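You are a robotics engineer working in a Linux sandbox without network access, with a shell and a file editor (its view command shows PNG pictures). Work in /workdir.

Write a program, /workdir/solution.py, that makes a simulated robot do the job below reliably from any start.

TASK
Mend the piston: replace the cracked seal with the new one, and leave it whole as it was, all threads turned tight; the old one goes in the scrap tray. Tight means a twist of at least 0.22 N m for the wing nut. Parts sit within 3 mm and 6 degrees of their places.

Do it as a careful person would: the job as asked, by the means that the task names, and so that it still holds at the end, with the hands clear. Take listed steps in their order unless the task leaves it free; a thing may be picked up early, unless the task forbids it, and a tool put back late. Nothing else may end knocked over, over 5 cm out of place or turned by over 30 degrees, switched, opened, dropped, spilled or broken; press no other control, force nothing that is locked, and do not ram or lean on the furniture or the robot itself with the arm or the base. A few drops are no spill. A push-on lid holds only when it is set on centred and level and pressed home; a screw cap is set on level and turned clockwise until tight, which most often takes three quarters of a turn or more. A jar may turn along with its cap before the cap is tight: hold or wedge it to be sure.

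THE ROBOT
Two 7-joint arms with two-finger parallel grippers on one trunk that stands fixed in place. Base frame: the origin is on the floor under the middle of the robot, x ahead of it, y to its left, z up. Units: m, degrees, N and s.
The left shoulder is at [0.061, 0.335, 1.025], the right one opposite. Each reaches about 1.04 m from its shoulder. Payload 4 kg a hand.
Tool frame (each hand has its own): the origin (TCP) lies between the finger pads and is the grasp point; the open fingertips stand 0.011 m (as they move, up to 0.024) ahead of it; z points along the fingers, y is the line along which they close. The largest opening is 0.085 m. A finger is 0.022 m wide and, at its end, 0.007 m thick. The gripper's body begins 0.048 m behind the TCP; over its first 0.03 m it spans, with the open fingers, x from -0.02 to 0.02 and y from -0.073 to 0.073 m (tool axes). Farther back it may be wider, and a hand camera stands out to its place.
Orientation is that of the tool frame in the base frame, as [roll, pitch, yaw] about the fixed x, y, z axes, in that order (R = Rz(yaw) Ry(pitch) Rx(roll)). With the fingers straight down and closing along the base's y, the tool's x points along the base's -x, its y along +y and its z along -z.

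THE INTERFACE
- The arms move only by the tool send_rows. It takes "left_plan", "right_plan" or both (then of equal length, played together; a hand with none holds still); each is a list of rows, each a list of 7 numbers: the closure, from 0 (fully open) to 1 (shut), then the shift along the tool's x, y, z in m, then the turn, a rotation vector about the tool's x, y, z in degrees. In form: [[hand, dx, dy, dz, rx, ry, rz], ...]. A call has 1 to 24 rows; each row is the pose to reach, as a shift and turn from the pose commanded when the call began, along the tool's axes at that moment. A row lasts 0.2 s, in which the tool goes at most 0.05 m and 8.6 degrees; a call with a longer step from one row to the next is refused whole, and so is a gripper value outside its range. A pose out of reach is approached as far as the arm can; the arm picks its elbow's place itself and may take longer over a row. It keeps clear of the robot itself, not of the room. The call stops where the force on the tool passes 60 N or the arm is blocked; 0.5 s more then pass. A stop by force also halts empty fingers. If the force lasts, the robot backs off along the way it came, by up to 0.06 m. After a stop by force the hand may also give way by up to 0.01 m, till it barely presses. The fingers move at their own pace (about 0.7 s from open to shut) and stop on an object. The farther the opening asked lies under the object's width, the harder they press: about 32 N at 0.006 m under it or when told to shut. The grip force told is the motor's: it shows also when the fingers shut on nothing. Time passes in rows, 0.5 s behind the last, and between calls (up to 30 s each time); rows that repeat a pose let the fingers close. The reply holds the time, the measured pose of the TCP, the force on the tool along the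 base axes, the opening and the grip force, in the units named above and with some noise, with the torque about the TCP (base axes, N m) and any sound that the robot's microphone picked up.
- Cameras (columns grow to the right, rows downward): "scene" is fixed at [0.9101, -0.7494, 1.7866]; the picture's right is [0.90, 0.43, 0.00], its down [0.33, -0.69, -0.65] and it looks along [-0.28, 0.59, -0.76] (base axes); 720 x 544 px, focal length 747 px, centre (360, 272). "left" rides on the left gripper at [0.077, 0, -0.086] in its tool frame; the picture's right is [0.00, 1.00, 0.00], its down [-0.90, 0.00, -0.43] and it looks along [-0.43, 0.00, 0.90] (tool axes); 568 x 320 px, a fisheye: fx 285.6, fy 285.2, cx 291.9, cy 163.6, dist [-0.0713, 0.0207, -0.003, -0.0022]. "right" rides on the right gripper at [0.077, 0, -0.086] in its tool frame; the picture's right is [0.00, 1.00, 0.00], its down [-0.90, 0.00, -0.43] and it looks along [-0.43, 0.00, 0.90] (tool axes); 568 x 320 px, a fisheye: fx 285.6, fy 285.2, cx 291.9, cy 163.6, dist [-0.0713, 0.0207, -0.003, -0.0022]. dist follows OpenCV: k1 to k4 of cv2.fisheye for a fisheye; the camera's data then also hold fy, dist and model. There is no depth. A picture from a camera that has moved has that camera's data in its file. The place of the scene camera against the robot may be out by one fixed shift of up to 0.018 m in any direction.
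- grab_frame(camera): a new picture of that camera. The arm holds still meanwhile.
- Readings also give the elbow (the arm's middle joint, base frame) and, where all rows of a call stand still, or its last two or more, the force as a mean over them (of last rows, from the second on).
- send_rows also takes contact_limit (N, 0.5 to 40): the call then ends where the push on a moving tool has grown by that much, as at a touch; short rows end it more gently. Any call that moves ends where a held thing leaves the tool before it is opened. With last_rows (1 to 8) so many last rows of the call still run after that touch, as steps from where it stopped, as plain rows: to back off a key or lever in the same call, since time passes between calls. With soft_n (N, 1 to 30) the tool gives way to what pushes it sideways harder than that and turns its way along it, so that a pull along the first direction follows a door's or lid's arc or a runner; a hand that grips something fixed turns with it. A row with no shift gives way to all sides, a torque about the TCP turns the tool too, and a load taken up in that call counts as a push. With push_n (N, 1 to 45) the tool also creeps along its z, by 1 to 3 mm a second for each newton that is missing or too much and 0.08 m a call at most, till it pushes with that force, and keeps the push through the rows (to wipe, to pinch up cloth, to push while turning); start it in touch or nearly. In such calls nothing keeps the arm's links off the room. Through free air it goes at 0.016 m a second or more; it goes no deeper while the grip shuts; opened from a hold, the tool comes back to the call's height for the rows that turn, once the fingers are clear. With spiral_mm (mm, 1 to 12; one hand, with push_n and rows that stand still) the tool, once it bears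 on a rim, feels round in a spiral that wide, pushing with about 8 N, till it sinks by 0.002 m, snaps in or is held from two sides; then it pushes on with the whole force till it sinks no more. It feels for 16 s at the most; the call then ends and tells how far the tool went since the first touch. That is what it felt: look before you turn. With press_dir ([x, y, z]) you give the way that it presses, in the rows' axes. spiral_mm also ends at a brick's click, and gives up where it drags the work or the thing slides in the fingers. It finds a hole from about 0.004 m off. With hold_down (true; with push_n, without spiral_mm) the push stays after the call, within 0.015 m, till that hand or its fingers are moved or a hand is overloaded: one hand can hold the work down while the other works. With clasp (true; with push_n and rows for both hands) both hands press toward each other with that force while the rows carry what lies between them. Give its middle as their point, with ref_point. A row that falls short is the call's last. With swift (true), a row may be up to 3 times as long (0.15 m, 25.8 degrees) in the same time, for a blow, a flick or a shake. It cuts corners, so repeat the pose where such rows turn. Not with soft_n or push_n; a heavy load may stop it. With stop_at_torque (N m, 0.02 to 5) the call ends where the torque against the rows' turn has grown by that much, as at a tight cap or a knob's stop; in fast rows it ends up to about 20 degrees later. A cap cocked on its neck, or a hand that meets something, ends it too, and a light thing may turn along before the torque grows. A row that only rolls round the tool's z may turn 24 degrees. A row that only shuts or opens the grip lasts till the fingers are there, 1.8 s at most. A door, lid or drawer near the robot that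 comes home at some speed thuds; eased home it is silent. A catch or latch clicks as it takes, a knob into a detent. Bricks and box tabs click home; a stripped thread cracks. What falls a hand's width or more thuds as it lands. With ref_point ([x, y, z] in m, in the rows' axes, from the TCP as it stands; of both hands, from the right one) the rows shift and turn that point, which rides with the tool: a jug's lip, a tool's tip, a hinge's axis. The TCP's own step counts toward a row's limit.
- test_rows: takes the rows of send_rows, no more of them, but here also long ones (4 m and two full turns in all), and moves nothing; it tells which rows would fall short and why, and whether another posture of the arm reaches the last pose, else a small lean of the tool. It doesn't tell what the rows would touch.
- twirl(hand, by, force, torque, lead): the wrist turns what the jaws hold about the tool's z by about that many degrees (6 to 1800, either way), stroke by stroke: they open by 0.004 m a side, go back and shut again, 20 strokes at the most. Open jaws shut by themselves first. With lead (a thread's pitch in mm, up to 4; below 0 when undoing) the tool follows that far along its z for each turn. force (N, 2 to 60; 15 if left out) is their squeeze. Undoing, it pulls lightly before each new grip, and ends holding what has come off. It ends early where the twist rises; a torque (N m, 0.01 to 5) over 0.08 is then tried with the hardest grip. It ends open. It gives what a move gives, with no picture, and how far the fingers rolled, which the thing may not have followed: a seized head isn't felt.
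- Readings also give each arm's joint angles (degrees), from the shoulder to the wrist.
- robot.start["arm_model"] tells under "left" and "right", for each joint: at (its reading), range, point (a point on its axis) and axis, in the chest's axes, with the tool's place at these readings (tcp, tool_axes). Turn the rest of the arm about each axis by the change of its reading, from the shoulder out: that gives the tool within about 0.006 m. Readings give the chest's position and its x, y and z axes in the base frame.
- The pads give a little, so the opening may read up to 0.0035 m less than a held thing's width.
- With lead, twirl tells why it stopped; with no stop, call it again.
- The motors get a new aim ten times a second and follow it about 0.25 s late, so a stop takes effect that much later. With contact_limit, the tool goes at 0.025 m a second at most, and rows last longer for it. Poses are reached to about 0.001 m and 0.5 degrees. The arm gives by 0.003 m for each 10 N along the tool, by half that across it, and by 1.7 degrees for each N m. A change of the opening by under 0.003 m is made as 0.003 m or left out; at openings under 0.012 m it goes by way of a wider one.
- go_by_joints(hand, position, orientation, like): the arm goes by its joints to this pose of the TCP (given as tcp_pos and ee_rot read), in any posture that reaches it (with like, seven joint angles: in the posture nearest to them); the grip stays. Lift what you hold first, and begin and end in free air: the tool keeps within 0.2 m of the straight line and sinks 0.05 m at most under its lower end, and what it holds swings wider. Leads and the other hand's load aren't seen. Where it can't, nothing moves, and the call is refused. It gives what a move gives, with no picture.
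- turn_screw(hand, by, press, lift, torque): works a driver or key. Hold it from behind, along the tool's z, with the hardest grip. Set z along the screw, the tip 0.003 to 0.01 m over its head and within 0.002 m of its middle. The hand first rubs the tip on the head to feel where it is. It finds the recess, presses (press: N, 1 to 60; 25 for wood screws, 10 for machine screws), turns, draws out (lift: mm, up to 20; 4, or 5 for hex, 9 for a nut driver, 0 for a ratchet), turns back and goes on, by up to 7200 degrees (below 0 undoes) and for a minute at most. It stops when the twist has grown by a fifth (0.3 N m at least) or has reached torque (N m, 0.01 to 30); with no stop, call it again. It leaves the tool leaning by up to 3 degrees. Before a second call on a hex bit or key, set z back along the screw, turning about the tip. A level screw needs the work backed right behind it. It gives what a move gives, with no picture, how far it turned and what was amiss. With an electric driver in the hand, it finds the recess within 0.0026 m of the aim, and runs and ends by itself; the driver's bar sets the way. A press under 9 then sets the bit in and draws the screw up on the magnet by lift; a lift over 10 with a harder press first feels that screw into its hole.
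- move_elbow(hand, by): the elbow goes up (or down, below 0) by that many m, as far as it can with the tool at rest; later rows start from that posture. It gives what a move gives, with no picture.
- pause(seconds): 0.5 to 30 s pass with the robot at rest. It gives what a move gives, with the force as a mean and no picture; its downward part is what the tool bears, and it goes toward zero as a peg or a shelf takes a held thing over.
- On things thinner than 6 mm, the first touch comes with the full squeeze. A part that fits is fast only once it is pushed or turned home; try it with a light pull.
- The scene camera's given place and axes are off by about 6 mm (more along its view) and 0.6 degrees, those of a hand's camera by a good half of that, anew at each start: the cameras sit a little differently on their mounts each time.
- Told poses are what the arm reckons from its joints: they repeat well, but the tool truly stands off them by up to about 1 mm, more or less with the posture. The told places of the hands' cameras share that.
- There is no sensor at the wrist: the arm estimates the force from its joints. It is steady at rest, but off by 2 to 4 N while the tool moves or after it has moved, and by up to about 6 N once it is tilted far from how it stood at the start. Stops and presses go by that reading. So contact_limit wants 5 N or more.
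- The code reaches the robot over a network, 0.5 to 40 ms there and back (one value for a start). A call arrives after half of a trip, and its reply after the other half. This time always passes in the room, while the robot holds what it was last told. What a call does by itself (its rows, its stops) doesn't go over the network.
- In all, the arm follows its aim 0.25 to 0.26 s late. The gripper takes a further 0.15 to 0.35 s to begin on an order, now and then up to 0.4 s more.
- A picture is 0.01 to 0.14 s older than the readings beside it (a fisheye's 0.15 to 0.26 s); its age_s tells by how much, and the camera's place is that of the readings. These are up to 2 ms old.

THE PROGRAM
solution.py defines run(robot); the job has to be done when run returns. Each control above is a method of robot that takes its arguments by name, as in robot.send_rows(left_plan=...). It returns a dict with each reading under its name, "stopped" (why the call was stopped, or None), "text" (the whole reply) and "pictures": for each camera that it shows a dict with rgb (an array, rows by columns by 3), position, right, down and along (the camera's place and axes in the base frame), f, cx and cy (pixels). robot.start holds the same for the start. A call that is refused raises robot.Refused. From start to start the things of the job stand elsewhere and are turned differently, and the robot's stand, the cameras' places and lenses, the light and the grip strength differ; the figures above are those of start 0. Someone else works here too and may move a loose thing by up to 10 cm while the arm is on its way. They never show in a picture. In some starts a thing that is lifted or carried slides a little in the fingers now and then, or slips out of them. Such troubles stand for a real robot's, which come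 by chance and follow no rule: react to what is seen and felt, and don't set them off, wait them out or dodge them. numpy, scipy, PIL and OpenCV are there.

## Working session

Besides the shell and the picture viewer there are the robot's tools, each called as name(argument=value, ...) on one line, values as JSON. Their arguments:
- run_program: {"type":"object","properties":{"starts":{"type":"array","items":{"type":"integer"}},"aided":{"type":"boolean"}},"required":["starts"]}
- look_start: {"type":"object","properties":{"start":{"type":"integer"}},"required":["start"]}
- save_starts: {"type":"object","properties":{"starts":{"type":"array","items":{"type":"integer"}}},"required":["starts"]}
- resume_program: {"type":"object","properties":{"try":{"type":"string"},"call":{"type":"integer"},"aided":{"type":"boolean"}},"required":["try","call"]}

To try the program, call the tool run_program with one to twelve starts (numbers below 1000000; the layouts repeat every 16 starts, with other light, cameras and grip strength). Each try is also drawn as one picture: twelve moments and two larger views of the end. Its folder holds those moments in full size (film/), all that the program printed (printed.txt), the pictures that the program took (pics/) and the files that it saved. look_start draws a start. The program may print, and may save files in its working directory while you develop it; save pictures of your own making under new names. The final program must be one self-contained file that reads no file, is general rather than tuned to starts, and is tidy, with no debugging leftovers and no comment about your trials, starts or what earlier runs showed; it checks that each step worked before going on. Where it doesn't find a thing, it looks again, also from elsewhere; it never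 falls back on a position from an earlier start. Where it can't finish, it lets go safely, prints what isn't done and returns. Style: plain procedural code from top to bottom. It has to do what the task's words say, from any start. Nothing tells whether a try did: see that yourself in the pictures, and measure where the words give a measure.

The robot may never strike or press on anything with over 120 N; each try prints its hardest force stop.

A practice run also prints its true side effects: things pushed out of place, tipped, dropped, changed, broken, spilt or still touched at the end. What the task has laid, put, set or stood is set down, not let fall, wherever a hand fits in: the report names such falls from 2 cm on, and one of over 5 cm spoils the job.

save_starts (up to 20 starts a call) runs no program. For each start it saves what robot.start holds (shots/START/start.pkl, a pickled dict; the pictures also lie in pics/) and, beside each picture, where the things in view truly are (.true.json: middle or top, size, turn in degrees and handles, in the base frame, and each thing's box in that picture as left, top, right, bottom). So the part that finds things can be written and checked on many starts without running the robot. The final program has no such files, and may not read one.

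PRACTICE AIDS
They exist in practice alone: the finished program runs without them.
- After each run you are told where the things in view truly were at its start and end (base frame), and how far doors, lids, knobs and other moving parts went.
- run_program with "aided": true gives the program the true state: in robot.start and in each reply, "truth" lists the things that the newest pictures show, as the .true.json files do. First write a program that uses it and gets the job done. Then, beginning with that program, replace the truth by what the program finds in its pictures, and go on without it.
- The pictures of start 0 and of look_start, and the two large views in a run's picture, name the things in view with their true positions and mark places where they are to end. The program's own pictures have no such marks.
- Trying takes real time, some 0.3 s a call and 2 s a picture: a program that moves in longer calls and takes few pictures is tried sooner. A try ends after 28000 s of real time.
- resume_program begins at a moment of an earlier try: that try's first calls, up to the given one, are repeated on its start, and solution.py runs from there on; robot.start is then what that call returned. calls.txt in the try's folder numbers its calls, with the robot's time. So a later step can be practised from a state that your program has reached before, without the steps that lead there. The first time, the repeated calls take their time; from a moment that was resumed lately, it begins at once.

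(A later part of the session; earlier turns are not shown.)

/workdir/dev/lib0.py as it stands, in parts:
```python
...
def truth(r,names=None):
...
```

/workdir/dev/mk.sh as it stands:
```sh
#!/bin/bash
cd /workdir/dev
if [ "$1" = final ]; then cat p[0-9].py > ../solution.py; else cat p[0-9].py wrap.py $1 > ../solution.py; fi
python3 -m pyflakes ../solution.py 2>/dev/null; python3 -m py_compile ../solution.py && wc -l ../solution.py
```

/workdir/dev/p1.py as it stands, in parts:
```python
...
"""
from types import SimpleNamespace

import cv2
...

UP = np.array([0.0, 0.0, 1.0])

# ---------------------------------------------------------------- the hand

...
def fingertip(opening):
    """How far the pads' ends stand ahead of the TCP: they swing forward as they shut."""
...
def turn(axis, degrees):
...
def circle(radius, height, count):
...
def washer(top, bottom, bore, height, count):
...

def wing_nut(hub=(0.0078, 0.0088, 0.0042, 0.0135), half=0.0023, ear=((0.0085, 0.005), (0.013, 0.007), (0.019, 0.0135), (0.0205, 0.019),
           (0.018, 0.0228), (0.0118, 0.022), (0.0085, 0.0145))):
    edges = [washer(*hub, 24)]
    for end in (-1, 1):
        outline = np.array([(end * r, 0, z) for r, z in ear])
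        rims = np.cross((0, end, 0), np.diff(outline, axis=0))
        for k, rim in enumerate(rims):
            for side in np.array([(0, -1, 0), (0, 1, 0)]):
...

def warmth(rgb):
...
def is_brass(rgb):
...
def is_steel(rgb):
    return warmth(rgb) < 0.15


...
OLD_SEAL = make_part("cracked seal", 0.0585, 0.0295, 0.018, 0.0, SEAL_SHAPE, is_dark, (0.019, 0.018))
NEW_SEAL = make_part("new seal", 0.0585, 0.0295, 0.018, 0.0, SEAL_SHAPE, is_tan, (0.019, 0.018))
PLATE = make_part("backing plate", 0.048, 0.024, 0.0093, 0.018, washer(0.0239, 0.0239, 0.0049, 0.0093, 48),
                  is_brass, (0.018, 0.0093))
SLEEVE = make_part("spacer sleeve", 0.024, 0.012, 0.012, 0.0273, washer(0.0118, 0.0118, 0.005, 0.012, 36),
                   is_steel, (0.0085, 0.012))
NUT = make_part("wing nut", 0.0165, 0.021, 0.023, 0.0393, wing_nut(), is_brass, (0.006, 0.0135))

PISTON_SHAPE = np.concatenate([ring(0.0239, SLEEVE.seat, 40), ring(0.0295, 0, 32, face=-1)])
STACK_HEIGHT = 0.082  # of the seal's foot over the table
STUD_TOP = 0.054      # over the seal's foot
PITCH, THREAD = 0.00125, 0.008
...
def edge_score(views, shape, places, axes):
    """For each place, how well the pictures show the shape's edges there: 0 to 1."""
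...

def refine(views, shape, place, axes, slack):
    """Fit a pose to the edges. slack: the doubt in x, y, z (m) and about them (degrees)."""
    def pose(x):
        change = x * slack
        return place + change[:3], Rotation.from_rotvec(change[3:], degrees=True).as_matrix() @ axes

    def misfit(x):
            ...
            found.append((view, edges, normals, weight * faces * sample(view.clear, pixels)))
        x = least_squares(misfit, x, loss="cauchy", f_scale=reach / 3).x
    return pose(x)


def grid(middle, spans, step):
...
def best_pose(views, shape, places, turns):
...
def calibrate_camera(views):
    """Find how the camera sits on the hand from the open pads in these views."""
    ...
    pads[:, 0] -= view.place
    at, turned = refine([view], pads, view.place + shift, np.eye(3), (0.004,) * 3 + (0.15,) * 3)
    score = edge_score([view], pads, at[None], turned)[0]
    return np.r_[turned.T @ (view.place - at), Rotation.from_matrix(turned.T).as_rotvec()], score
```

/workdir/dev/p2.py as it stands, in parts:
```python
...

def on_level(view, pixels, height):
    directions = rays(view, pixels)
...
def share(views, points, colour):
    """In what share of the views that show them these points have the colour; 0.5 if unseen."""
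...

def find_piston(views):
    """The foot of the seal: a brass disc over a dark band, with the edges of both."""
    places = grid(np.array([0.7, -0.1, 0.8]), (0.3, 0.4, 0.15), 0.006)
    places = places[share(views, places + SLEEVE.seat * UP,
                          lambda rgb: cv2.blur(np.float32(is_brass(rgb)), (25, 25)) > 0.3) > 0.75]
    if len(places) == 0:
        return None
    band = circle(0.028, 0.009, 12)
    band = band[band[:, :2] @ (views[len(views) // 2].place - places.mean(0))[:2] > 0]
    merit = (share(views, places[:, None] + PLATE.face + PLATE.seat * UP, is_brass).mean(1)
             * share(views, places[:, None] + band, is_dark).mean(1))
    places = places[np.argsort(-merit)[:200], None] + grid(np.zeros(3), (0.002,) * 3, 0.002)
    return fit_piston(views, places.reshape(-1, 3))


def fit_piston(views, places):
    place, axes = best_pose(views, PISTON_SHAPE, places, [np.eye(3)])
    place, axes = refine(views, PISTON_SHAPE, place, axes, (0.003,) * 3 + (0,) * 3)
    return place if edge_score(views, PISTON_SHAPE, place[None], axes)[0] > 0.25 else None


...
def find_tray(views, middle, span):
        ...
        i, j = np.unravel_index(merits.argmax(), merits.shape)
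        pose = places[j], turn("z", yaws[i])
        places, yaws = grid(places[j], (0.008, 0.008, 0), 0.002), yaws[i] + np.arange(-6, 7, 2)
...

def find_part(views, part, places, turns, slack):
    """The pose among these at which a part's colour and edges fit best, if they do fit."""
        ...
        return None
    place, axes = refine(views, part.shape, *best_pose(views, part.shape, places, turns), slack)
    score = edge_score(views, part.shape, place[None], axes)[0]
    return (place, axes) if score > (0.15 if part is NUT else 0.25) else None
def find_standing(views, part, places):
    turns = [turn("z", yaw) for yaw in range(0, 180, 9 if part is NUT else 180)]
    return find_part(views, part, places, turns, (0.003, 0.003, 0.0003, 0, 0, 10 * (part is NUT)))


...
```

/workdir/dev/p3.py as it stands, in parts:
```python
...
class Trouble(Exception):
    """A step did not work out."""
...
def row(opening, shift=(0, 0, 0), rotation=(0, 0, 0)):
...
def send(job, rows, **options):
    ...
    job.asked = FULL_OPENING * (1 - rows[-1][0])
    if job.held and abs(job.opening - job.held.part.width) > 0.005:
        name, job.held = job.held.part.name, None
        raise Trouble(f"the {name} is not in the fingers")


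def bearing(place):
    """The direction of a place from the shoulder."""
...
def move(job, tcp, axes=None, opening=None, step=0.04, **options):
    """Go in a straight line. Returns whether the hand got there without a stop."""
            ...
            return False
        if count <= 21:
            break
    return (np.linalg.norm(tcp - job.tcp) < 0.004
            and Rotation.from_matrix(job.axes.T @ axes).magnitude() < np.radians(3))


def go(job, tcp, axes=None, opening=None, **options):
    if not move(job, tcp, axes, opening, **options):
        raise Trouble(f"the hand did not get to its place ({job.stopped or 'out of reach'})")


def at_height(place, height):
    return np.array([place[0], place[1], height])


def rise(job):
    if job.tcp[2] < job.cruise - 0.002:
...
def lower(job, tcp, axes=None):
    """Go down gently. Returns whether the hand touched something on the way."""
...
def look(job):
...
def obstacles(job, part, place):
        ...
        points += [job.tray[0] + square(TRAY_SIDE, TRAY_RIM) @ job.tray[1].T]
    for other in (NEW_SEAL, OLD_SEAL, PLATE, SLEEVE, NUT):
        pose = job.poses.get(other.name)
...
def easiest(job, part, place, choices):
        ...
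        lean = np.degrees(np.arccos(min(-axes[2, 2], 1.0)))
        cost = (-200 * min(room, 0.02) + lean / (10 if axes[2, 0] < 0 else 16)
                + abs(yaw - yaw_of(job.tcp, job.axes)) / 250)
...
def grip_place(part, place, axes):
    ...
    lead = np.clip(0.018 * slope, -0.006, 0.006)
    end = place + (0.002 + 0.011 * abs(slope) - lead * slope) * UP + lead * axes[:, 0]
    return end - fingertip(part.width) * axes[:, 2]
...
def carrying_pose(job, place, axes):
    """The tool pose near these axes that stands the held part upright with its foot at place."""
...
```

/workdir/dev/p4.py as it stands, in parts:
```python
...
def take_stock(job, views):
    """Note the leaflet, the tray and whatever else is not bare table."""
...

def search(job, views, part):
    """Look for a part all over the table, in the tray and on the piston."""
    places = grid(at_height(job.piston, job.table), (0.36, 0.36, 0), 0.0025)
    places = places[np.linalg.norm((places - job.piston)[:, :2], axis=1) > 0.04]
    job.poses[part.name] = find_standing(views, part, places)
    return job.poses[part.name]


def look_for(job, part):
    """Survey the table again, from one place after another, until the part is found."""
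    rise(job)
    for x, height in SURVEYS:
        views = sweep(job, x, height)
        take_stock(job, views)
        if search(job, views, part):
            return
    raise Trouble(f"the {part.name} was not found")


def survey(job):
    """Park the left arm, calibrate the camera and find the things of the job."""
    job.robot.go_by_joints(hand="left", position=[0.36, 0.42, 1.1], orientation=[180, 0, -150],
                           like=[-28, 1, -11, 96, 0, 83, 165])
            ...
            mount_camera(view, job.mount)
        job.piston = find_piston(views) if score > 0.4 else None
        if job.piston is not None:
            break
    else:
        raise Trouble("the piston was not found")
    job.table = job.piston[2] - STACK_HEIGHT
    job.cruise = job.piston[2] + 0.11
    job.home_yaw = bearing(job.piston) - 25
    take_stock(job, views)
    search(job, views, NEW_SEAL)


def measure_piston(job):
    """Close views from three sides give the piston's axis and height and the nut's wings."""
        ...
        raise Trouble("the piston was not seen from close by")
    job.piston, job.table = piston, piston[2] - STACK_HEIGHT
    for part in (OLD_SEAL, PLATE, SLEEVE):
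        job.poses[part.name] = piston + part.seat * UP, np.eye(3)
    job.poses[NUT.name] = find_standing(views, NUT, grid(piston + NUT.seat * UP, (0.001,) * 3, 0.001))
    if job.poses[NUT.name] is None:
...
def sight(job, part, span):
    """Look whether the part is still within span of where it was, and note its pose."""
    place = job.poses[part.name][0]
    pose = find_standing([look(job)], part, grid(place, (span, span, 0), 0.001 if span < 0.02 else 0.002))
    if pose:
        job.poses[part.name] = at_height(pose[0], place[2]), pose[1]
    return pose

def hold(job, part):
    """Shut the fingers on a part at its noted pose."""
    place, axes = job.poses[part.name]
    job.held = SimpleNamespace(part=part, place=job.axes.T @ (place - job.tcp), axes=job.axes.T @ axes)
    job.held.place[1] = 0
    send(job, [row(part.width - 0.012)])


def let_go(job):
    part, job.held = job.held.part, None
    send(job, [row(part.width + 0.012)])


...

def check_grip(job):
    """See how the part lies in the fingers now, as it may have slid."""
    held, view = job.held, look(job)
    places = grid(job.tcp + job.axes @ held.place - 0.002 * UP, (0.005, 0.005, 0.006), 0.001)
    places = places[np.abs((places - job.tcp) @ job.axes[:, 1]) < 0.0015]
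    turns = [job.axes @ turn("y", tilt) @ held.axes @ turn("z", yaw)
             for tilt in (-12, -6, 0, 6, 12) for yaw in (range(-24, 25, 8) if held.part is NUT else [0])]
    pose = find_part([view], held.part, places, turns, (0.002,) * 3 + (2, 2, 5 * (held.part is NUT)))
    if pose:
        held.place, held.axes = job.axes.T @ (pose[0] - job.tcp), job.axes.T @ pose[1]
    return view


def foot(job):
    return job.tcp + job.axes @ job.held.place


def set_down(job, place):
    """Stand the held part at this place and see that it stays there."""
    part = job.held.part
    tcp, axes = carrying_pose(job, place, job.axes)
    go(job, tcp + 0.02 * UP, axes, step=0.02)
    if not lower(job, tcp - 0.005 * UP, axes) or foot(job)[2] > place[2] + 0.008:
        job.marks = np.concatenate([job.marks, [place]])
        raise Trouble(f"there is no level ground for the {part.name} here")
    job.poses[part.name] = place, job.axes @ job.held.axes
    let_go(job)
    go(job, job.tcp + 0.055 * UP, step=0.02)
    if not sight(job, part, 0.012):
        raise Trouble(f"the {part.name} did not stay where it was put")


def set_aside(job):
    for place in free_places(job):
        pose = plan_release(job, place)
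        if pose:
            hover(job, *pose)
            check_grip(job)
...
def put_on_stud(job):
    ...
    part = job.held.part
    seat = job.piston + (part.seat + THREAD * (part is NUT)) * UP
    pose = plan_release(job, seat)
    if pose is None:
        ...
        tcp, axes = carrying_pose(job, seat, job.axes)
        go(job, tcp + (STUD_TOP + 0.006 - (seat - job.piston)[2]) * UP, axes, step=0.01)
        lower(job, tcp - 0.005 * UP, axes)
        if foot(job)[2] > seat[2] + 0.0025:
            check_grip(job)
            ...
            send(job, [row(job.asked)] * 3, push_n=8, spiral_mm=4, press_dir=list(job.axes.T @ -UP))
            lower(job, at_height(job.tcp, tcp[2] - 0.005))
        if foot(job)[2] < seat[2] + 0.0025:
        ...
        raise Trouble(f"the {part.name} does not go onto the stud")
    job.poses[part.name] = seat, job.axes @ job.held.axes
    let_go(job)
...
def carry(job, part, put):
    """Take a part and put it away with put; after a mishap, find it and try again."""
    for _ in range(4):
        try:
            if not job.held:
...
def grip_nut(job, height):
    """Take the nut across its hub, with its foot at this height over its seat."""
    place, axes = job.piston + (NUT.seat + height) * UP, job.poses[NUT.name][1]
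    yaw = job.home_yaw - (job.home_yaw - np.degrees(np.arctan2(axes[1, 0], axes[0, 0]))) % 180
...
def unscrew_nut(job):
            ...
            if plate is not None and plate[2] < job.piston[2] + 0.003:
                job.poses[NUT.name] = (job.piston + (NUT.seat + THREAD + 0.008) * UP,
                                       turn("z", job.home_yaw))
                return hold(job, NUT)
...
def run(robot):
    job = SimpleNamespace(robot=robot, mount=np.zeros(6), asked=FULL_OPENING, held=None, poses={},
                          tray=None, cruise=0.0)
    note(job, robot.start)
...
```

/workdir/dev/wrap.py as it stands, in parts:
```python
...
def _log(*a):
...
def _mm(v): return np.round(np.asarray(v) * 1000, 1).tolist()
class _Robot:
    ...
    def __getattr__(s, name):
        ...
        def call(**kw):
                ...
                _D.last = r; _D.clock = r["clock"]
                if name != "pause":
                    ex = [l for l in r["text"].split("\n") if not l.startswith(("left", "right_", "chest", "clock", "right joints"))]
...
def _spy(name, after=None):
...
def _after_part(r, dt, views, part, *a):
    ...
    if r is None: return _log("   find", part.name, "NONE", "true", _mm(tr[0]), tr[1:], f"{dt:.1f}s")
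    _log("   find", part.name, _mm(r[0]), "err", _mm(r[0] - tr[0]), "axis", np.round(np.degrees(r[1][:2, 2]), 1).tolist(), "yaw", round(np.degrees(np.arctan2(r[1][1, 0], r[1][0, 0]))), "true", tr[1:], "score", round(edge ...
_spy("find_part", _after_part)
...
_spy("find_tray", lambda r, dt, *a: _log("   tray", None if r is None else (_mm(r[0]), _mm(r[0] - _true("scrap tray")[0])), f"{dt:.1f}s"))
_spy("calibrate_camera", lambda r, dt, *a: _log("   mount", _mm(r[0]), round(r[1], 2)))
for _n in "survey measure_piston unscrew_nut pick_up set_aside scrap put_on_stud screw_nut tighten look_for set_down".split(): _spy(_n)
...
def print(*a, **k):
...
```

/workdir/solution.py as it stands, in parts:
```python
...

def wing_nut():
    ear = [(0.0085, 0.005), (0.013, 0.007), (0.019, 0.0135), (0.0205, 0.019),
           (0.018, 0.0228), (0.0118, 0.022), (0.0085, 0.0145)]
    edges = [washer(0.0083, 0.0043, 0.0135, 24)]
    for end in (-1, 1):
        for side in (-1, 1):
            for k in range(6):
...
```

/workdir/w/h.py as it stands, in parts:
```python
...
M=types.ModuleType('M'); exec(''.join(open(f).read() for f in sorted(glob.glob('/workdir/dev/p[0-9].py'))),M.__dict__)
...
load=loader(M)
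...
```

View /workdir/w/a.png

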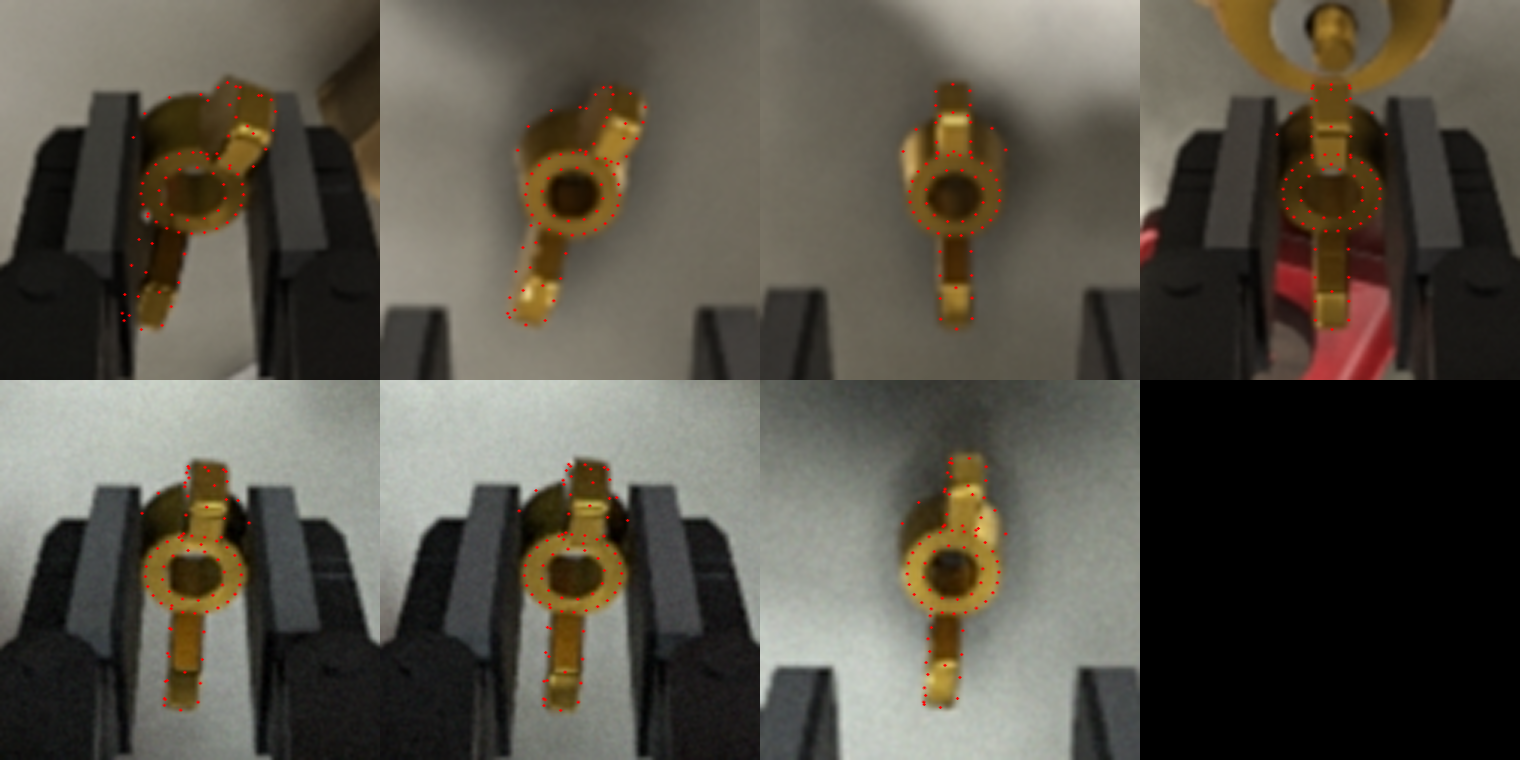

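```bash
cd /workdir/dev; python3 - <<'E'
s=open('p1.py').read()
a=s.index('def wing_nut('); b=s.index('    for end in (-1, 1):\n        outline')
s=s[:a]+'''def wing_nut():
    ear = [(0.0092, 0.0049), (0.016, 0.0084), (0.0204, 0.0174), (0.018, 0.0227), (0.0114, 0.0213),
           (0.0075, 0.013)]
    half = 0.0023
    edges = [washer(0.0071, 0.0088, 0.0042, 0.0128, 24)]
'''+s[b:]
s=s.replace("is_brass, (0.006, 0.0135))","is_brass, (0.0056, 0.0128))")
s=s.replace('''    return warmth(rgb) < 0.15
''','''    return warmth(rgb) < 0.1
''')
s=s.replace('''def refine(views, shape, place, axes, slack):
    """Fit a pose to the edges. slack: the doubt in x, y, z (m) and about them (degrees)."""
    def pose(x):
        change = x * slack
        return place + change[:3], Rotation.from_rotvec(change[3:], degrees=True).as_matrix() @ axes
''','''def refine(views, shape, place, axes, slack, frame=np.eye(3)):
    """Fit a pose to the edges. slack: the doubt along and about the frame's axes."""
    def pose(x):
        shift, rotation = (x * slack).reshape(2, 3) @ frame.T
        return place + shift, Rotation.from_rotvec(rotation, degrees=True).as_matrix() @ axes
''')
open('p1.py','w').write(s)

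s=open('p2.py').read()
a=s.index('def find_piston'); b=s.index('def fit_piston')
s=s[:a]+'''def find_piston(views):
    """The foot of the seal: a brass disc over a dark band over a block of wood."""
    places = grid(np.array([0.7, -0.1, 0.8]), (0.3, 0.4, 0.15), 0.006)
    places = places[share(views, places + SLEEVE.seat * UP,
                          lambda rgb: cv2.blur(np.float32(is_brass(rgb)), (25, 25)) > 0.3) > 0.75]
    if len(places) == 0:
        return None
    front = circle(0.028, 0, 12)
    front = front[front @ (views[len(views) // 2].place - places.mean(0)) > 0]
    merit = (share(views, places[:, None] + PLATE.face + PLATE.seat * UP, is_brass).mean(1)
             * share(views, places[:, None] + front + 0.009 * UP, is_dark).mean(1)
             * share(views, places[:, None] + front - 0.05 * UP, is_tan).mean(1))
    best = np.argsort(-merit)[:100]
    places = places[best[merit[best] >= 0.6 * merit.max()], None] + grid(np.zeros(3), (0.004,) * 3, 0.002)
    return fit_piston(views, places.reshape(-1, 3)) if merit.max() > 0.3 else None


'''+s[b:]
s=s.replace("def find_part(views, part, places, turns, slack):","def find_part(views, part, places, turns, slack, frame=np.eye(3)):")
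s=s.replace("places, turns), slack)\n","places, turns), slack, frame)\n")
open('p2.py','w').write(s)

s=open('p3.py').read()
s=s.replace('''    if job.held and abs(job.opening - job.held.part.width) > 0.005:
        name, job.held = job.held.part.name, None
        raise Trouble(f"the {name} is not in the fingers")
''','''    if job.held and job.opening < job.held.part.width - 0.008:
        name, job.held = job.held.part.name, None
        raise Trouble(f"the {name} has slipped out of the fingers")
''')
s=s.replace('''        if count <= 21:
            break
    return (np.linalg.norm(tcp - job.tcp) < 0.004
            and Rotation.from_matrix(job.axes.T @ axes).magnitude() < np.radians(3))


def go(job, tcp, axes=None, opening=None, **options):
    if not move(job, tcp, axes, opening, **options):
        raise Trouble(f"the hand did not get to its place ({job.stopped or 'out of reach'})")
''','''        if count <= 21:
            break
    return (np.linalg.norm(tcp - job.tcp) < 0.003
            and Rotation.from_matrix(job.axes.T @ axes).magnitude() < np.radians(3))


def go(job, tcp, axes=None, opening=None, step=0.04):
    """Move through free air; the arm may need a second go after it has pressed on something."""
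    for _ in range(2):
        if move(job, tcp, axes, opening, step):
            return
        if job.stopped:
            break
    raise Trouble(f"the hand did not get to its place ({job.stopped or 'out of reach'})")
''')
s=s.replace("(-200 * min(room, 0.02)","(-130 * min(room, 0.015)")
s=s.replace("end = place + (0.002 + 0.011 * abs(slope) - lead * slope) * UP","margin = 0.003 if part is NUT else 0.001\n    end = place + (margin + 0.011 * abs(slope) - lead * slope) * UP")
open('p3.py','w').write(s)

s=open('p4.py').read()
a=s.index('def search('); b=s.index('def look_for')
s=s[:a]+'''def search(job, views, part):
    """Look for a part on the stud and all over the table, away from the other parts."""
    pose = find_standing(views, part, grid(seat_of(job, part), (0.003, 0.003, 0), 0.001))
    if pose and part is not NEW_SEAL or False:
        job.poses[part.name] = seat_of(job, part), pose[1]
        return True
    places = grid(at_height(job.piston, job.table), (0.36, 0.36, 0), 0.0025)
    taken = [(job.piston, 0.03)] + [(job.poses[other.name][0], other.radius) for other in PARTS
                                   if other is not part and job.poses.get(other.name)]
    for place, radius in taken:
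        places = places[np.linalg.norm((places - place)[:, :2], axis=1) > radius + 0.005]
    pose = find_standing(views, part, places)
    job.poses[part.name] = pose and (at_height(pose[0], job.table), pose[1])
    return pose is not None


def seat_of(job, part):
    """Where a part comes to rest on the stud; the nut stays on top of the thread."""
    return job.piston + (part.seat + THREAD * (part is NUT)) * UP


'''.replace("if pose and part is not NEW_SEAL or False:","if pose:")+s[b:]
s=s.replace('''        job.piston = find_piston(views) if score > 0.4 else None
        if job.piston is not None:
            break
    else:
        raise Trouble("the piston was not found")
    job.table = job.piston[2] - STACK_HEIGHT
    job.cruise = job.piston[2] + 0.11
    job.home_yaw = bearing(job.piston) - 25
    take_stock(job, views)
    search(job, views, NEW_SEAL)
''','''        job.piston = find_piston(views) if score > 0.4 else None
        if job.piston is None:
            continue
        job.table, job.cruise = job.piston[2] - STACK_HEIGHT, job.piston[2] + 0.11
        job.home_yaw = bearing(job.piston) - 25
        take_stock(job, views)
        if job.tray and search(job, views, NEW_SEAL):
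            return
    raise Trouble("the piston, the scrap tray and the new seal were not all found")
''')
s=s.replace('''    job.piston, job.table = piston, piston[2] - STACK_HEIGHT
    for part in (OLD_SEAL, PLATE, SLEEVE):
''','''    set_table_height(job, piston[2] - STACK_HEIGHT)
    job.piston = piston
    for part in (OLD_SEAL, PLATE, SLEEVE):
''')
s=s.replace('''def measure_piston(job):''','''def set_table_height(job, height):
    """All heights hang on the table's."""
    change = (height - job.table) * UP
    job.table, job.piston = height, job.piston + change
    job.tray = job.tray and (job.tray[0] + change, job.tray[1])
    job.poses = {name: pose and (pose[0] + change, pose[1]) for name, pose in job.poses.items()}


def measure_piston(job):''')
a=s.index('def hold('); b=s.index('def let_go')
s=s[:a]+'''def hold(job, part):
    """Shut the fingers on a part at its noted pose."""
    send(job, [row(0)])
    if abs(job.opening - part.width) > 0.004:
        send(job, [row(max(job.opening, part.width) + 0.012)])
        raise Trouble(f"the fingers did not close on the {part.name}")
    place, axes = job.poses[part.name]
    job.held = SimpleNamespace(part=part, place=(place - job.tcp) @ job.axes * (1, 0, 1),
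                               axes=job.axes.T @ axes)


'''+s[b:]
a=s.index('def check_grip('); b=s.index('def foot(')
s=s[:a]+'''def check_grip(job):
    """See how the part lies in the fingers now, as it may have slid or tipped."""
    held, view = job.held, look(job)
    places = grid(held.place + 0.002 * -job.axes[2], (0.006, 0, 0.007), 0.0007) @ job.axes.T + job.tcp
    yaws = range(-24, 25, 6) if held.part is NUT else [0]
    for tilts in ([0], range(-24, 25, 4)):
        turns = [job.axes @ turn("y", tilt) @ held.axes @ turn("z", yaw) for tilt in tilts for yaw in yaws]
        slack = (0.002, 0.001, 0.002, 0, 2 * (len(tilts) > 1), 4 * (len(yaws) > 1))
        pose = find_part([view], held.part, places, turns, slack, job.axes)
        if len(tilts) == 1:
            best = pose
        elif pose and (best is None or pose[1][:, 2] @ best[1][:, 2] < np.cos(np.radians(5))):
            best = pose
    if best:
        held.place, held.axes = (best[0] - job.tcp) @ job.axes * (1, 0, 1), job.axes.T @ best[1]
    return view


'''+s[b:]
a=s.index('def set_down('); b=s.index('def set_aside(')
s=s[:a]+'''def set_down(job, place):
    """Stand the held part at this place and see that it stays there."""
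    part = job.held.part
    tcp, axes = carrying_pose(job, place, job.axes)
    go(job, tcp + 0.03 * UP, axes, step=0.02)
    if not lower(job, tcp - 0.012 * UP, axes) or foot(job)[2] > place[2] + 0.01:
        job.marks = np.concatenate([job.marks, [place]])
        raise Trouble(f"there is no level ground for the {part.name} here")
    job.poses[part.name] = place, job.axes @ job.held.axes
    misfit = min(foot(job)[2], job.tcp[2] - fingertip(job.opening)) - place[2]
    if abs(misfit) < 0.003 and job.axes[2, 2] < -0.999:
        job.touches.append(job.table + misfit)
        set_table_height(job, np.median(job.touches))
    let_go(job)
    go(job, job.tcp + 0.055 * UP, step=0.02)
    if not sight(job, part, 0.012):
        raise Trouble(f"the {part.name} did not stay where it was put")


'''+s[b:]
s=s.replace("    seat = job.piston + (part.seat + THREAD * (part is NUT)) * UP\n    pose","    seat = seat_of(job, part)\n    pose")
s=s.replace('''        go(job, tcp + (STUD_TOP + 0.006 - (seat - job.piston)[2]) * UP, axes, step=0.01)
        lower(job, tcp - 0.005 * UP, axes)
''','''        go(job, tcp + (job.piston[2] + STUD_TOP + 0.008 - seat[2]) * UP, axes, step=0.01)
        lower(job, tcp - 0.012 * UP, axes)
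''').replace("lower(job, at_height(job.tcp, tcp[2] - 0.005))","lower(job, at_height(job.tcp, tcp[2] - 0.012))")
s=s.replace("tray=None, cruise=0.0)","tray=None, cruise=0.0, touches=[])")
open('p4.py','w').write(s)
s=open('p1.py').read()
s=s.replace("\nPISTON_SHAPE","PARTS = NEW_SEAL, OLD_SEAL, PLATE, SLEEVE, NUT\n\nPISTON_SHAPE",1)
open('p1.py','w').write(s)
s=open('p3.py').read()
s=s.replace("for other in (NEW_SEAL, OLD_SEAL, PLATE, SLEEVE, NUT):","for other in PARTS:")
open('p3.py','w').write(s)
s=open('wrap.py').read()
s=s.replace('''_spy("calibrate_camera"''','''_spy("set_table_height", lambda r, dt, job, h: _log("   table", _mm(h)))
_spy("calibrate_camera"''')
s=s.replace("""                if name != "pause":""","""                if True:""")
open('wrap.py','w').write(s)
E
./mk.sh; cd ../w; cat >> h.py <<'E'
def lv(f):
    r=pickle.load(open(f,'rb')); return load(f,r['mount'])
def runviews(d): return sorted(glob.glob(f'/workdir/runs/{d}/v*.pkl'))
def survey2(d):
    fs=runviews(d); m=pickle.load(open(fs[5],'rb'))['mount'] if len(fs)>5 else M.calibrate_camera([load(f) for f in fs[:5]])[0]
    V=[load(f,m) for f in fs[:5]]; T={}
    for v in V: T.update(v.truth)
    return V,T,m
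E
cat > t.py <<'E'
from h import *
for d in DS+['014_start0','014_start17','014_start30','014_start27']:
    V,T,m=survey(d) if d in DS else survey2(d)
    t1=time.time(); p=M.find_piston(V); t2=time.time()
    print(d,None if p is None else np.round((p-foot(T['cracked seal']))*1000,1),round(t2-t1,1),M.calibrate_camera(V)[1].round(2), M.find_standing(V,M.NEW_SEAL,M.grid(p,(.003,.003,0),.001)))
E
sed -i 's/^    best = np.argsort(-merit)\[:100\]/    print(merit.max().round(2)) #DBG\n&/' ../dev/p2.py; python3 t.py; sed -i '/#DBG/d' ../dev/p2.py; ../dev/mk.sh
```

```text
1052 ../solution.py
1.0
013_start21 [-0.5 -1.3 -3.7] 2.3 0.73 (array([ 0.71 , -0.112,  0.8  ]), array([[1., 0., 0.],
       [0., 1., 0.],
       [0., 0., 1.]]))
0.98
013_start30 [-0.1 -1.3 -1.1] 1.8 0.74 (array([ 0.676, -0.077,  0.803]), array([[1., 0., 0.],
       [0., 1., 0.],
       [0., 0., 1.]]))
0.95
013_start24 [ 1.7  0.3 -0.8] 2.1 0.71 (array([ 0.678, -0.075,  0.801]), array([[1., 0., 0.],
       [0., 1., 0.],
       [0., 0., 1.]]))
0.96
013_start25 [ 0.2  0.4 -1.3] 2.1 0.72 (array([ 0.711, -0.11 ,  0.804]), array([[1., 0., 0.],
       [0., 1., 0.],
       [0., 0., 1.]]))
1.0
012_start17 [ 2.8 -0.6 -0. ] 2.4 0.74 (array([ 0.678, -0.076,  0.807]), array([[1., 0., 0.],
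       [0., 1., 0.],
       [0., 0., 1.]]))
0.98
012_start18 [-0.3 -1.9  1.2] 2.6 0.78 (array([ 0.711, -0.113,  0.806]), array([[1., 0., 0.],
       [0., 1., 0.],
       [0., 0., 1.]]))
0.88
012_start19 [ 2.1  0.8 -2.9] 3.0 0.74 (array([ 0.679, -0.075,  0.799]), array([[1., 0., 0.],
       [0., 1., 0.],
       [0., 0., 1.]]))
0.98
012_start20 [ 3.1  0.  -1.3] 2.5 0.75 (array([ 0.682, -0.075,  0.805]), array([[1., 0., 0.],
       [0., 1., 0.],
       [0., 0., 1.]]))
0.93
012_start23 [ 2.  -1.5 -0.1] 2.4 0.73 (array([ 0.679, -0.077,  0.806]), array([[1., 0., 0.],
       [0., 1., 0.],
       [0., 0., 1.]]))
0.95
012_start27 [ 5.6  0.7 -2.6] 2.4 0.76 (array([ 0.681, -0.076,  0.8  ]), array([[1., 0., 0.],
       [0., 1., 0.],
       [0., 0., 1.]]))
0.91
014_start0 [ 1.2  0.7 -1.7] 2.5 0.71 (array([ 0.677, -0.075,  0.802]), array([[1., 0., 0.],
       [0., 1., 0.],
       [0., 0., 1.]]))
0.94
014_start17 [ 1.8 -0.7 -1.7] 3.0 0.69 (array([ 0.677, -0.076,  0.802]), array([[1., 0., 0.],
       [0., 1., 0.],
       [0., 0., 1.]]))
0.98
014_start30 [-0.4 -1.  -0.9] 2.5 0.74 (array([ 0.676, -0.077,  0.802]), array([[1., 0., 0.],
       [0., 1., 0.],
       [0., 0., 1.]]))
1.0
014_start27 [ 2.3 -1.  -0.8] 2.4 0.72 (array([ 0.679, -0.077,  0.802]), array([[1., 0., 0.],
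       [0., 1., 0.],
       [0., 0., 1.]]))
1052 ../solution.py
```

```bash
cd /workdir/dev; python3 - <<'E'
import re
s=open('p1.py').read()
s=s.replace("from types import SimpleNamespace\n","from collections import namedtuple\nfrom types import SimpleNamespace\n")
s=s.replace("UP = np.array([0.0, 0.0, 1.0])\n","UP = np.array([0.0, 0.0, 1.0])\nPose = namedtuple(\"Pose\", \"place axes score\", defaults=(np.eye(3), 0.0))\n")
s=s.replace('''        x = least_squares(misfit, x, loss="cauchy", f_scale=reach / 3).x
    return pose(x)
''','''        x = least_squares(misfit, x, loss="cauchy", f_scale=reach / 3).x
    place, axes = pose(x)
    return Pose(place, axes, edge_score(views, shape, place[None], axes)[0])
''')
s=s.replace('''    at, turned = refine([view], pads, view.place + shift, np.eye(3), (0.004,) * 3 + (0.15,) * 3)
    score = edge_score([view], pads, at[None], turned)[0]
''','''    at, turned, score = refine([view], pads, view.place + shift, np.eye(3), (0.004,) * 3 + (0.15,) * 3)
''')
open('p1.py','w').write(s)
s=open('p2.py').read()
s=s.replace('''    place, axes = best_pose(views, PISTON_SHAPE, places, [np.eye(3)])
    place, axes = refine(views, PISTON_SHAPE, place, axes, (0.003,) * 3 + (0,) * 3)
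    return place if edge_score(views, PISTON_SHAPE, place[None], axes)[0] > 0.25 else None
''','''    rough = best_pose(views, PISTON_SHAPE, places, [np.eye(3)])
    pose = refine(views, PISTON_SHAPE, *rough, (0.003,) * 3 + (0,) * 3)
    return pose.place if pose.score > 0.25 else None
''')
s=s.replace('pose = places[j], turn("z", yaws[i])','pose = Pose(places[j], turn("z", yaws[i]))')
s=s.replace('''    place, axes = refine(views, part.shape, *best_pose(views, part.shape, places, turns), slack, frame)
    score = edge_score(views, part.shape, place[None], axes)[0]
    return (place, axes) if score > (0.15 if part is NUT else 0.25) else None
''','''    pose = refine(views, part.shape, *best_pose(views, part.shape, places, turns), slack, frame)
    return pose if pose.score > (0.18 if part is NUT else 0.25) else None
''')
s=s.replace('''    return find_part(views, part, places, turns, (0.003, 0.003, 0.0003, 0, 0, 10 * (part is NUT)))
''','''    pose = find_part(views, part, places, turns, (0.003, 0.003, 0.0002, 0, 0, 10 * (part is NUT)))
    level = places[0, 2]
    if pose and abs(pose.place[2] - level) < 0.006:
        return pose._replace(place=at_height(pose.place, level))
    return None
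''')
s=s.replace('''def on_level(''','''def at_height(place, height):
    return np.array([place[0], place[1], height])


def on_level(''')
open('p2.py','w').write(s)
s=open('p3.py').read()
s=s.replace('''def at_height(place, height):
    return np.array([place[0], place[1], height])


''','')
s=s.replace("job.tray[0]","job.tray.place").replace("job.tray[1]","job.tray.axes").replace("pose[0]","pose.place")
s=s.replace("place, axes = job.poses[part.name]\n","place, axes, _ = job.poses[part.name]\n")
open('p3.py','w').write(s)
s=open('p4.py').read()
a=s.index('def search('); b=s.index('def seat_of')
s=s[:a]+'''def search(job, views, part):
    """Look for a part all over the table, away from the others, and on the stud if it is due there."""
    places = grid(at_height(job.piston, job.table), (0.36, 0.36, 0), 0.0025)
    taken = [(job.piston, 0.03)] + [(job.poses[other.name].place, other.radius) for other in PARTS
                                   if other is not part and job.poses.get(other.name)]
    for place, radius in taken:
        places = places[np.linalg.norm((places - place)[:, :2], axis=1) > radius + 0.005]
    found = [find_standing(views, part, places)]
    if part is job.part:
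        found.append(find_standing(views, part, grid(seat_of(job, part), (0.003, 0.003, 0), 0.001)))
    job.poses[part.name] = max(filter(None, found), key=lambda pose: pose.score, default=None)
    return job.poses[part.name]


'''+s[b:]
s=s.replace('''    job.tray = job.tray and (job.tray[0] + change, job.tray[1])
    job.poses = {name: pose and (pose[0] + change, pose[1]) for name, pose in job.poses.items()}
''','''    job.tray = job.tray and Pose(job.tray.place + change, job.tray.axes)
    job.poses = {name: pose and Pose(pose.place + change, pose.axes) for name, pose in job.poses.items()}
''')
s=s.replace("job.poses[part.name] = piston + part.seat * UP, np.eye(3)","job.poses[part.name] = Pose(piston + part.seat * UP)")
s=s.replace("grid(piston + NUT.seat * UP, (0.001,) * 3, 0.001)","grid(piston + NUT.seat * UP, (0.001, 0.001, 0), 0.001)")
s=s.replace("job.poses[part.name][0]","job.poses[part.name].place").replace("job.tray[0]","job.tray.place")
s=s.replace("job.poses[part.name] = at_height(pose[0], place[2]), pose[1]","job.poses[part.name] = pose")
s=s.replace("place, axes = job.poses[part.name]\n","place, axes, _ = job.poses[part.name]\n")
s=s.replace("pose[1][:, 2] @ best[1][:, 2]","pose.axes[:, 2] @ best.axes[:, 2]").replace("(best[0] - job.tcp)","(best.place - job.tcp)").replace("@ best[1]","@ best.axes")
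s=s.replace("job.poses[part.name] = place, job.axes @ job.held.axes","job.poses[part.name] = Pose(place, job.axes @ job.held.axes)")
s=s.replace("job.poses[part.name] = seat, job.axes @ job.held.axes","job.poses[part.name] = Pose(seat, job.axes @ job.held.axes)")
s=s.replace("job.poses[NUT.name][1]","job.poses[NUT.name].axes")
s=s.replace('''job.poses[NUT.name] = (job.piston + (NUT.seat + THREAD + 0.008) * UP,
                                       turn("z", job.home_yaw))''','''job.poses[NUT.name] = Pose(seat_of(job, NUT) + 0.008 * UP, turn("z", job.home_yaw))''')
s=s.replace('''    """Take a part and put it away with put; after a mishap, find it and try again."""
''','''    """Take a part and put it away with put; after a mishap, find it and try again."""
    job.part = part
''')
s=s.replace("touches=[])","touches=[], part=None)")
open('p4.py','w').write(s)
s=open('wrap.py').read()
s=s.replace('''"score", round(edge_score(views, part.shape, r[0][None], r[1])[0], 2)''','''"score", round(r.score, 2)''')
open('wrap.py','w').write(s)
E
./mk.sh; grep -n "\[0\]\|\[1\]" p4.py; cd ../w; cat > t.py <<'E'
from h import *
from types import SimpleNamespace as NS
# offline check of check_grip on saved in-hand views
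for d in ('014_start17','014_start30'):
  for f in runviews(d):
    v=lv(f)
    for part in M.PARTS:
        t=v.truth.get(part.name)
        if t and abs(v.opening-part.width)<0.003 and np.linalg.norm(foot(t)-v.tcp)<0.035:
            job=NS(tcp=v.tcp,axes=v.tool,held=NS(part=part,place=(foot(t)+(.002,0,.003)-v.tcp)@v.tool*(1,0,1),axes=v.tool.T@M.turn('z',t['yaw']+10)))
            M.look=lambda job:v; t0=time.time(); M.check_grip(job)
            print(f[-22:],part.name,(M.foot(job)-foot(t))*1000,np.degrees((v.tool@job.held.axes)[:2,2]),t['tilt'],round(time.time()-t0,1))
E
python3 t.py
```

```text
1055 ../solution.py
152:    yaws = range(-24, 25, 6) if held.part is NUT else [0]
153:    for tilts in ([0], range(-24, 25, 4)):
s/014_start17/v061.pkl wing nut [ 1.387 -0.504 -0.114] [0.001 0.001] 1 2.3
s/014_start17/v066.pkl wing nut [-0.115 -0.396  2.256] [-0.007 -0.007] 1 2.2
s/014_start17/v084.pkl spacer sleeve [ 1.451 -0.382  0.054] [-0.  0.] 0 0.2
s/014_start17/v103.pkl backing plate [0.763 0.581 0.043] [0. 0.] 0 0.3
s/014_start17/v122.pkl cracked seal [ 1.187 -0.458  0.898] [0. 0.] 2 0.3
s/014_start17/v141.pkl new seal [ 0.358 -1.138  0.426] [0. 0.] 0 0.3
s/014_start17/v159.pkl backing plate [ 0.103 -2.063 -1.005] [ 0. -0.] 1 0.3
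s/014_start17/v177.pkl spacer sleeve [ 0.5   -0.635  0.053] [-0. -0.] 0 0.2
s/014_start17/v195.pkl wing nut [ 1.941 -0.713  2.243] [-0.005  0.006] 0 2.0
s/014_start30/v061.pkl wing nut [0.306 0.124 0.23 ] [0.    0.002] 0 1.3
s/014_start30/v066.pkl wing nut [-0.93   0.791  2.741] [ 0.007 -0.004] 0 1.8
s/014_start30/v072.pkl wing nut [-1.937  1.172  3.017] [-0.017  0.025] 1 1.8
```

```bash
cd /workdir/dev; python3 - <<'E'
s=open('p4.py').read()
a=s.index('def check_grip('); b=s.index('def foot(')
s=s[:a]+'''def check_grip(job):
    """See how the part lies in the fingers now: it may have slid down, or even tipped."""
    held, view = job.held, look(job)
    frame = np.stack([np.cross(job.axes[:, 1], UP), job.axes[:, 1], UP], 1)
    yaws = range(-24, 25, 6) if held.part is NUT else [0]
    best = None
    for free in (0, 1):
        places = foot(job) - 0.002 * UP + grid(np.zeros(3), (0.006 * free, 0, 0.007), 0.0007) @ frame.T
        turns = [job.axes @ turn("y", tilt) @ held.axes @ turn("z", yaw)
                 for tilt in range(-24 * free, 24 * free + 1, 4) for yaw in yaws]
        slack = (0.002 * free, 0.001, 0.002, 0, 2 * free, 4 * (held.part is NUT))
        pose = find_part([view], held.part, places, turns, slack, frame)
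        if pose and (best is None or pose.score > 1.25 * best.score):
            best = pose
    if best:
        held.place, held.axes = (best.place - job.tcp) @ job.axes * (1, 0, 1), job.axes.T @ best.axes
    return view


'''+s[b:]
open('p4.py','w').write(s)
E
./mk.sh; cd ../w; cat > t.py <<'E'
from h import *
from types import SimpleNamespace as NS
fp=M.find_part; sc=[]
def f2(*a):
    r=fp(*a); sc.append(r and round(r.score,2)); return r
M.find_part=f2
for d in ('014_start17','014_start30'):
  for f in runviews(d):
    v=lv(f)
    for part in M.PARTS:
        t=v.truth.get(part.name)
        if t and abs(v.opening-part.width)<0.003 and np.linalg.norm(foot(t)-v.tcp)<0.035:
          out=[]
          for dx in (0.0005,0.0015,0.003):
            job=NS(tcp=v.tcp,axes=v.tool,held=NS(part=part,place=(foot(t)+(0,0,.003)+dx*np.cross(v.tool[:,1],M.UP)-v.tcp)@v.tool*(1,0,1),axes=v.tool.T@M.turn('z',t['yaw']+10)))
            M.look=lambda job:v; t0=time.time(); sc.clear(); M.check_grip(job)
            out+=[((M.foot(job)-foot(t))*1000).round(1),np.degrees((v.tool@job.held.axes)[:2,2]).round(0),np.array(sc)]
          print(f[-14:-4],part.name[-5:],*out)
E
python3 t.py
```

```text
1056 ../solution.py
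art17/v061 g nut [ 0.5 -0.5  1. ] [0. 0.] [0.2  0.19] [ 1.5 -0.5 -0.4] [0. 0.] [0.21 0.2 ] [ 3.  -0.6 -2.4] [0. 0.] [0.24 0.2 ]
art17/v066 g nut [ 0.5 -0.4  1.5] [ 0. -0.] [0.36 0.34] [ 1.5 -0.4  0.3] [ 0. -0.] [0.35 0.34] [ 3.  -0.5 -1.7] [ 0. -0.] [0.34 0.35]
art17/v084 leeve [ 0.5 -0.3  1.3] [-0.  0.] [0.48 0.48] [ 1.5 -0.4  0. ] [-0.  0.] [0.48 0.48] [ 3.  -0.5 -2. ] [-0.  0.] [0.45 0.48]
art17/v103 plate [0.5 0.6 0.3] [0. 0.] [0.47 0.48] [ 1.5  0.6 -0.6] [0. 0.] [0.39 0.48] [ 3.   0.5 -2.2] [0. 0.] [0.44 0.48]
art17/v122  seal [ 0.5 -0.4  1.5] [0. 0.] [0.49 0.5 ] [ 1.5 -0.5  0.7] [0. 0.] [0.49 0.5 ] [ 3.  -0.6 -0.6] [0. 0.] [0.44 0.5 ]
art17/v141  seal [ 0.5 -0.9  0.1] [0. 0.] [0.58 0.62] [-0.  -1.8  2. ] [0. 0.] [0.53 0.62] [ 0.8 -0.4 -0.4] [-2. -3.] [0.37 0.62]
art17/v159 plate [ 0.7 -1.1  0.3] [ 0. -0.] [0.4  0.47] [ 0.2 -1.9 -0.8] [ 0. -0.] [0.46 0.47] [-0.6 -3.2 -3.2] [ 0. -0.] [0.43 0.47]
art17/v177 leeve [ 0.7 -0.4  0.2] [-1. -2.] [0.27 0.38] [-0.2 -1.7 -1.2] [-0. -0.] [0.35 0.38] [-1.  -2.9 -3.2] [-0. -0.] [0.33 0.38]
art17/v195 g nut [-0.4  0.4 -0.8] [-0. -0.] [0.35 0.36] [-1.3  0.8 -1.9] [-0. -0.] [0.34 0.36] [-2.6  1.5 -3.9] [-0. -0.] [0.31 0.36]
art30/v061 g nut [ 0.5  0.1 -0. ] [-0.  0.] [0.44 0.42] [ 1.5  0.1 -1.4] [-0.  0.] [0.44 0.42] [ 3.   0.  -3.1] [-0.  0.] [0.41 0.42]
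art30/v066 g nut [ 0.5 -0.1  0.7] [0. 0.] [0.43 0.47] [ 1.3 -0.7 -0.6] [0. 0.] [0.44 0.48] [ 2.6 -1.5 -2.6] [0. 0.] [0.45 0.48]
art30/v072 g nut [ 0.4 -0.3 -0.4] [0. 0.] [0.41 0.45] [ 1.3 -0.8 -1.6] [0. 0.] [0.41 0.44] [ 2.6 -1.5 -3.4] [0. 0.] [0.41 0.45]
```

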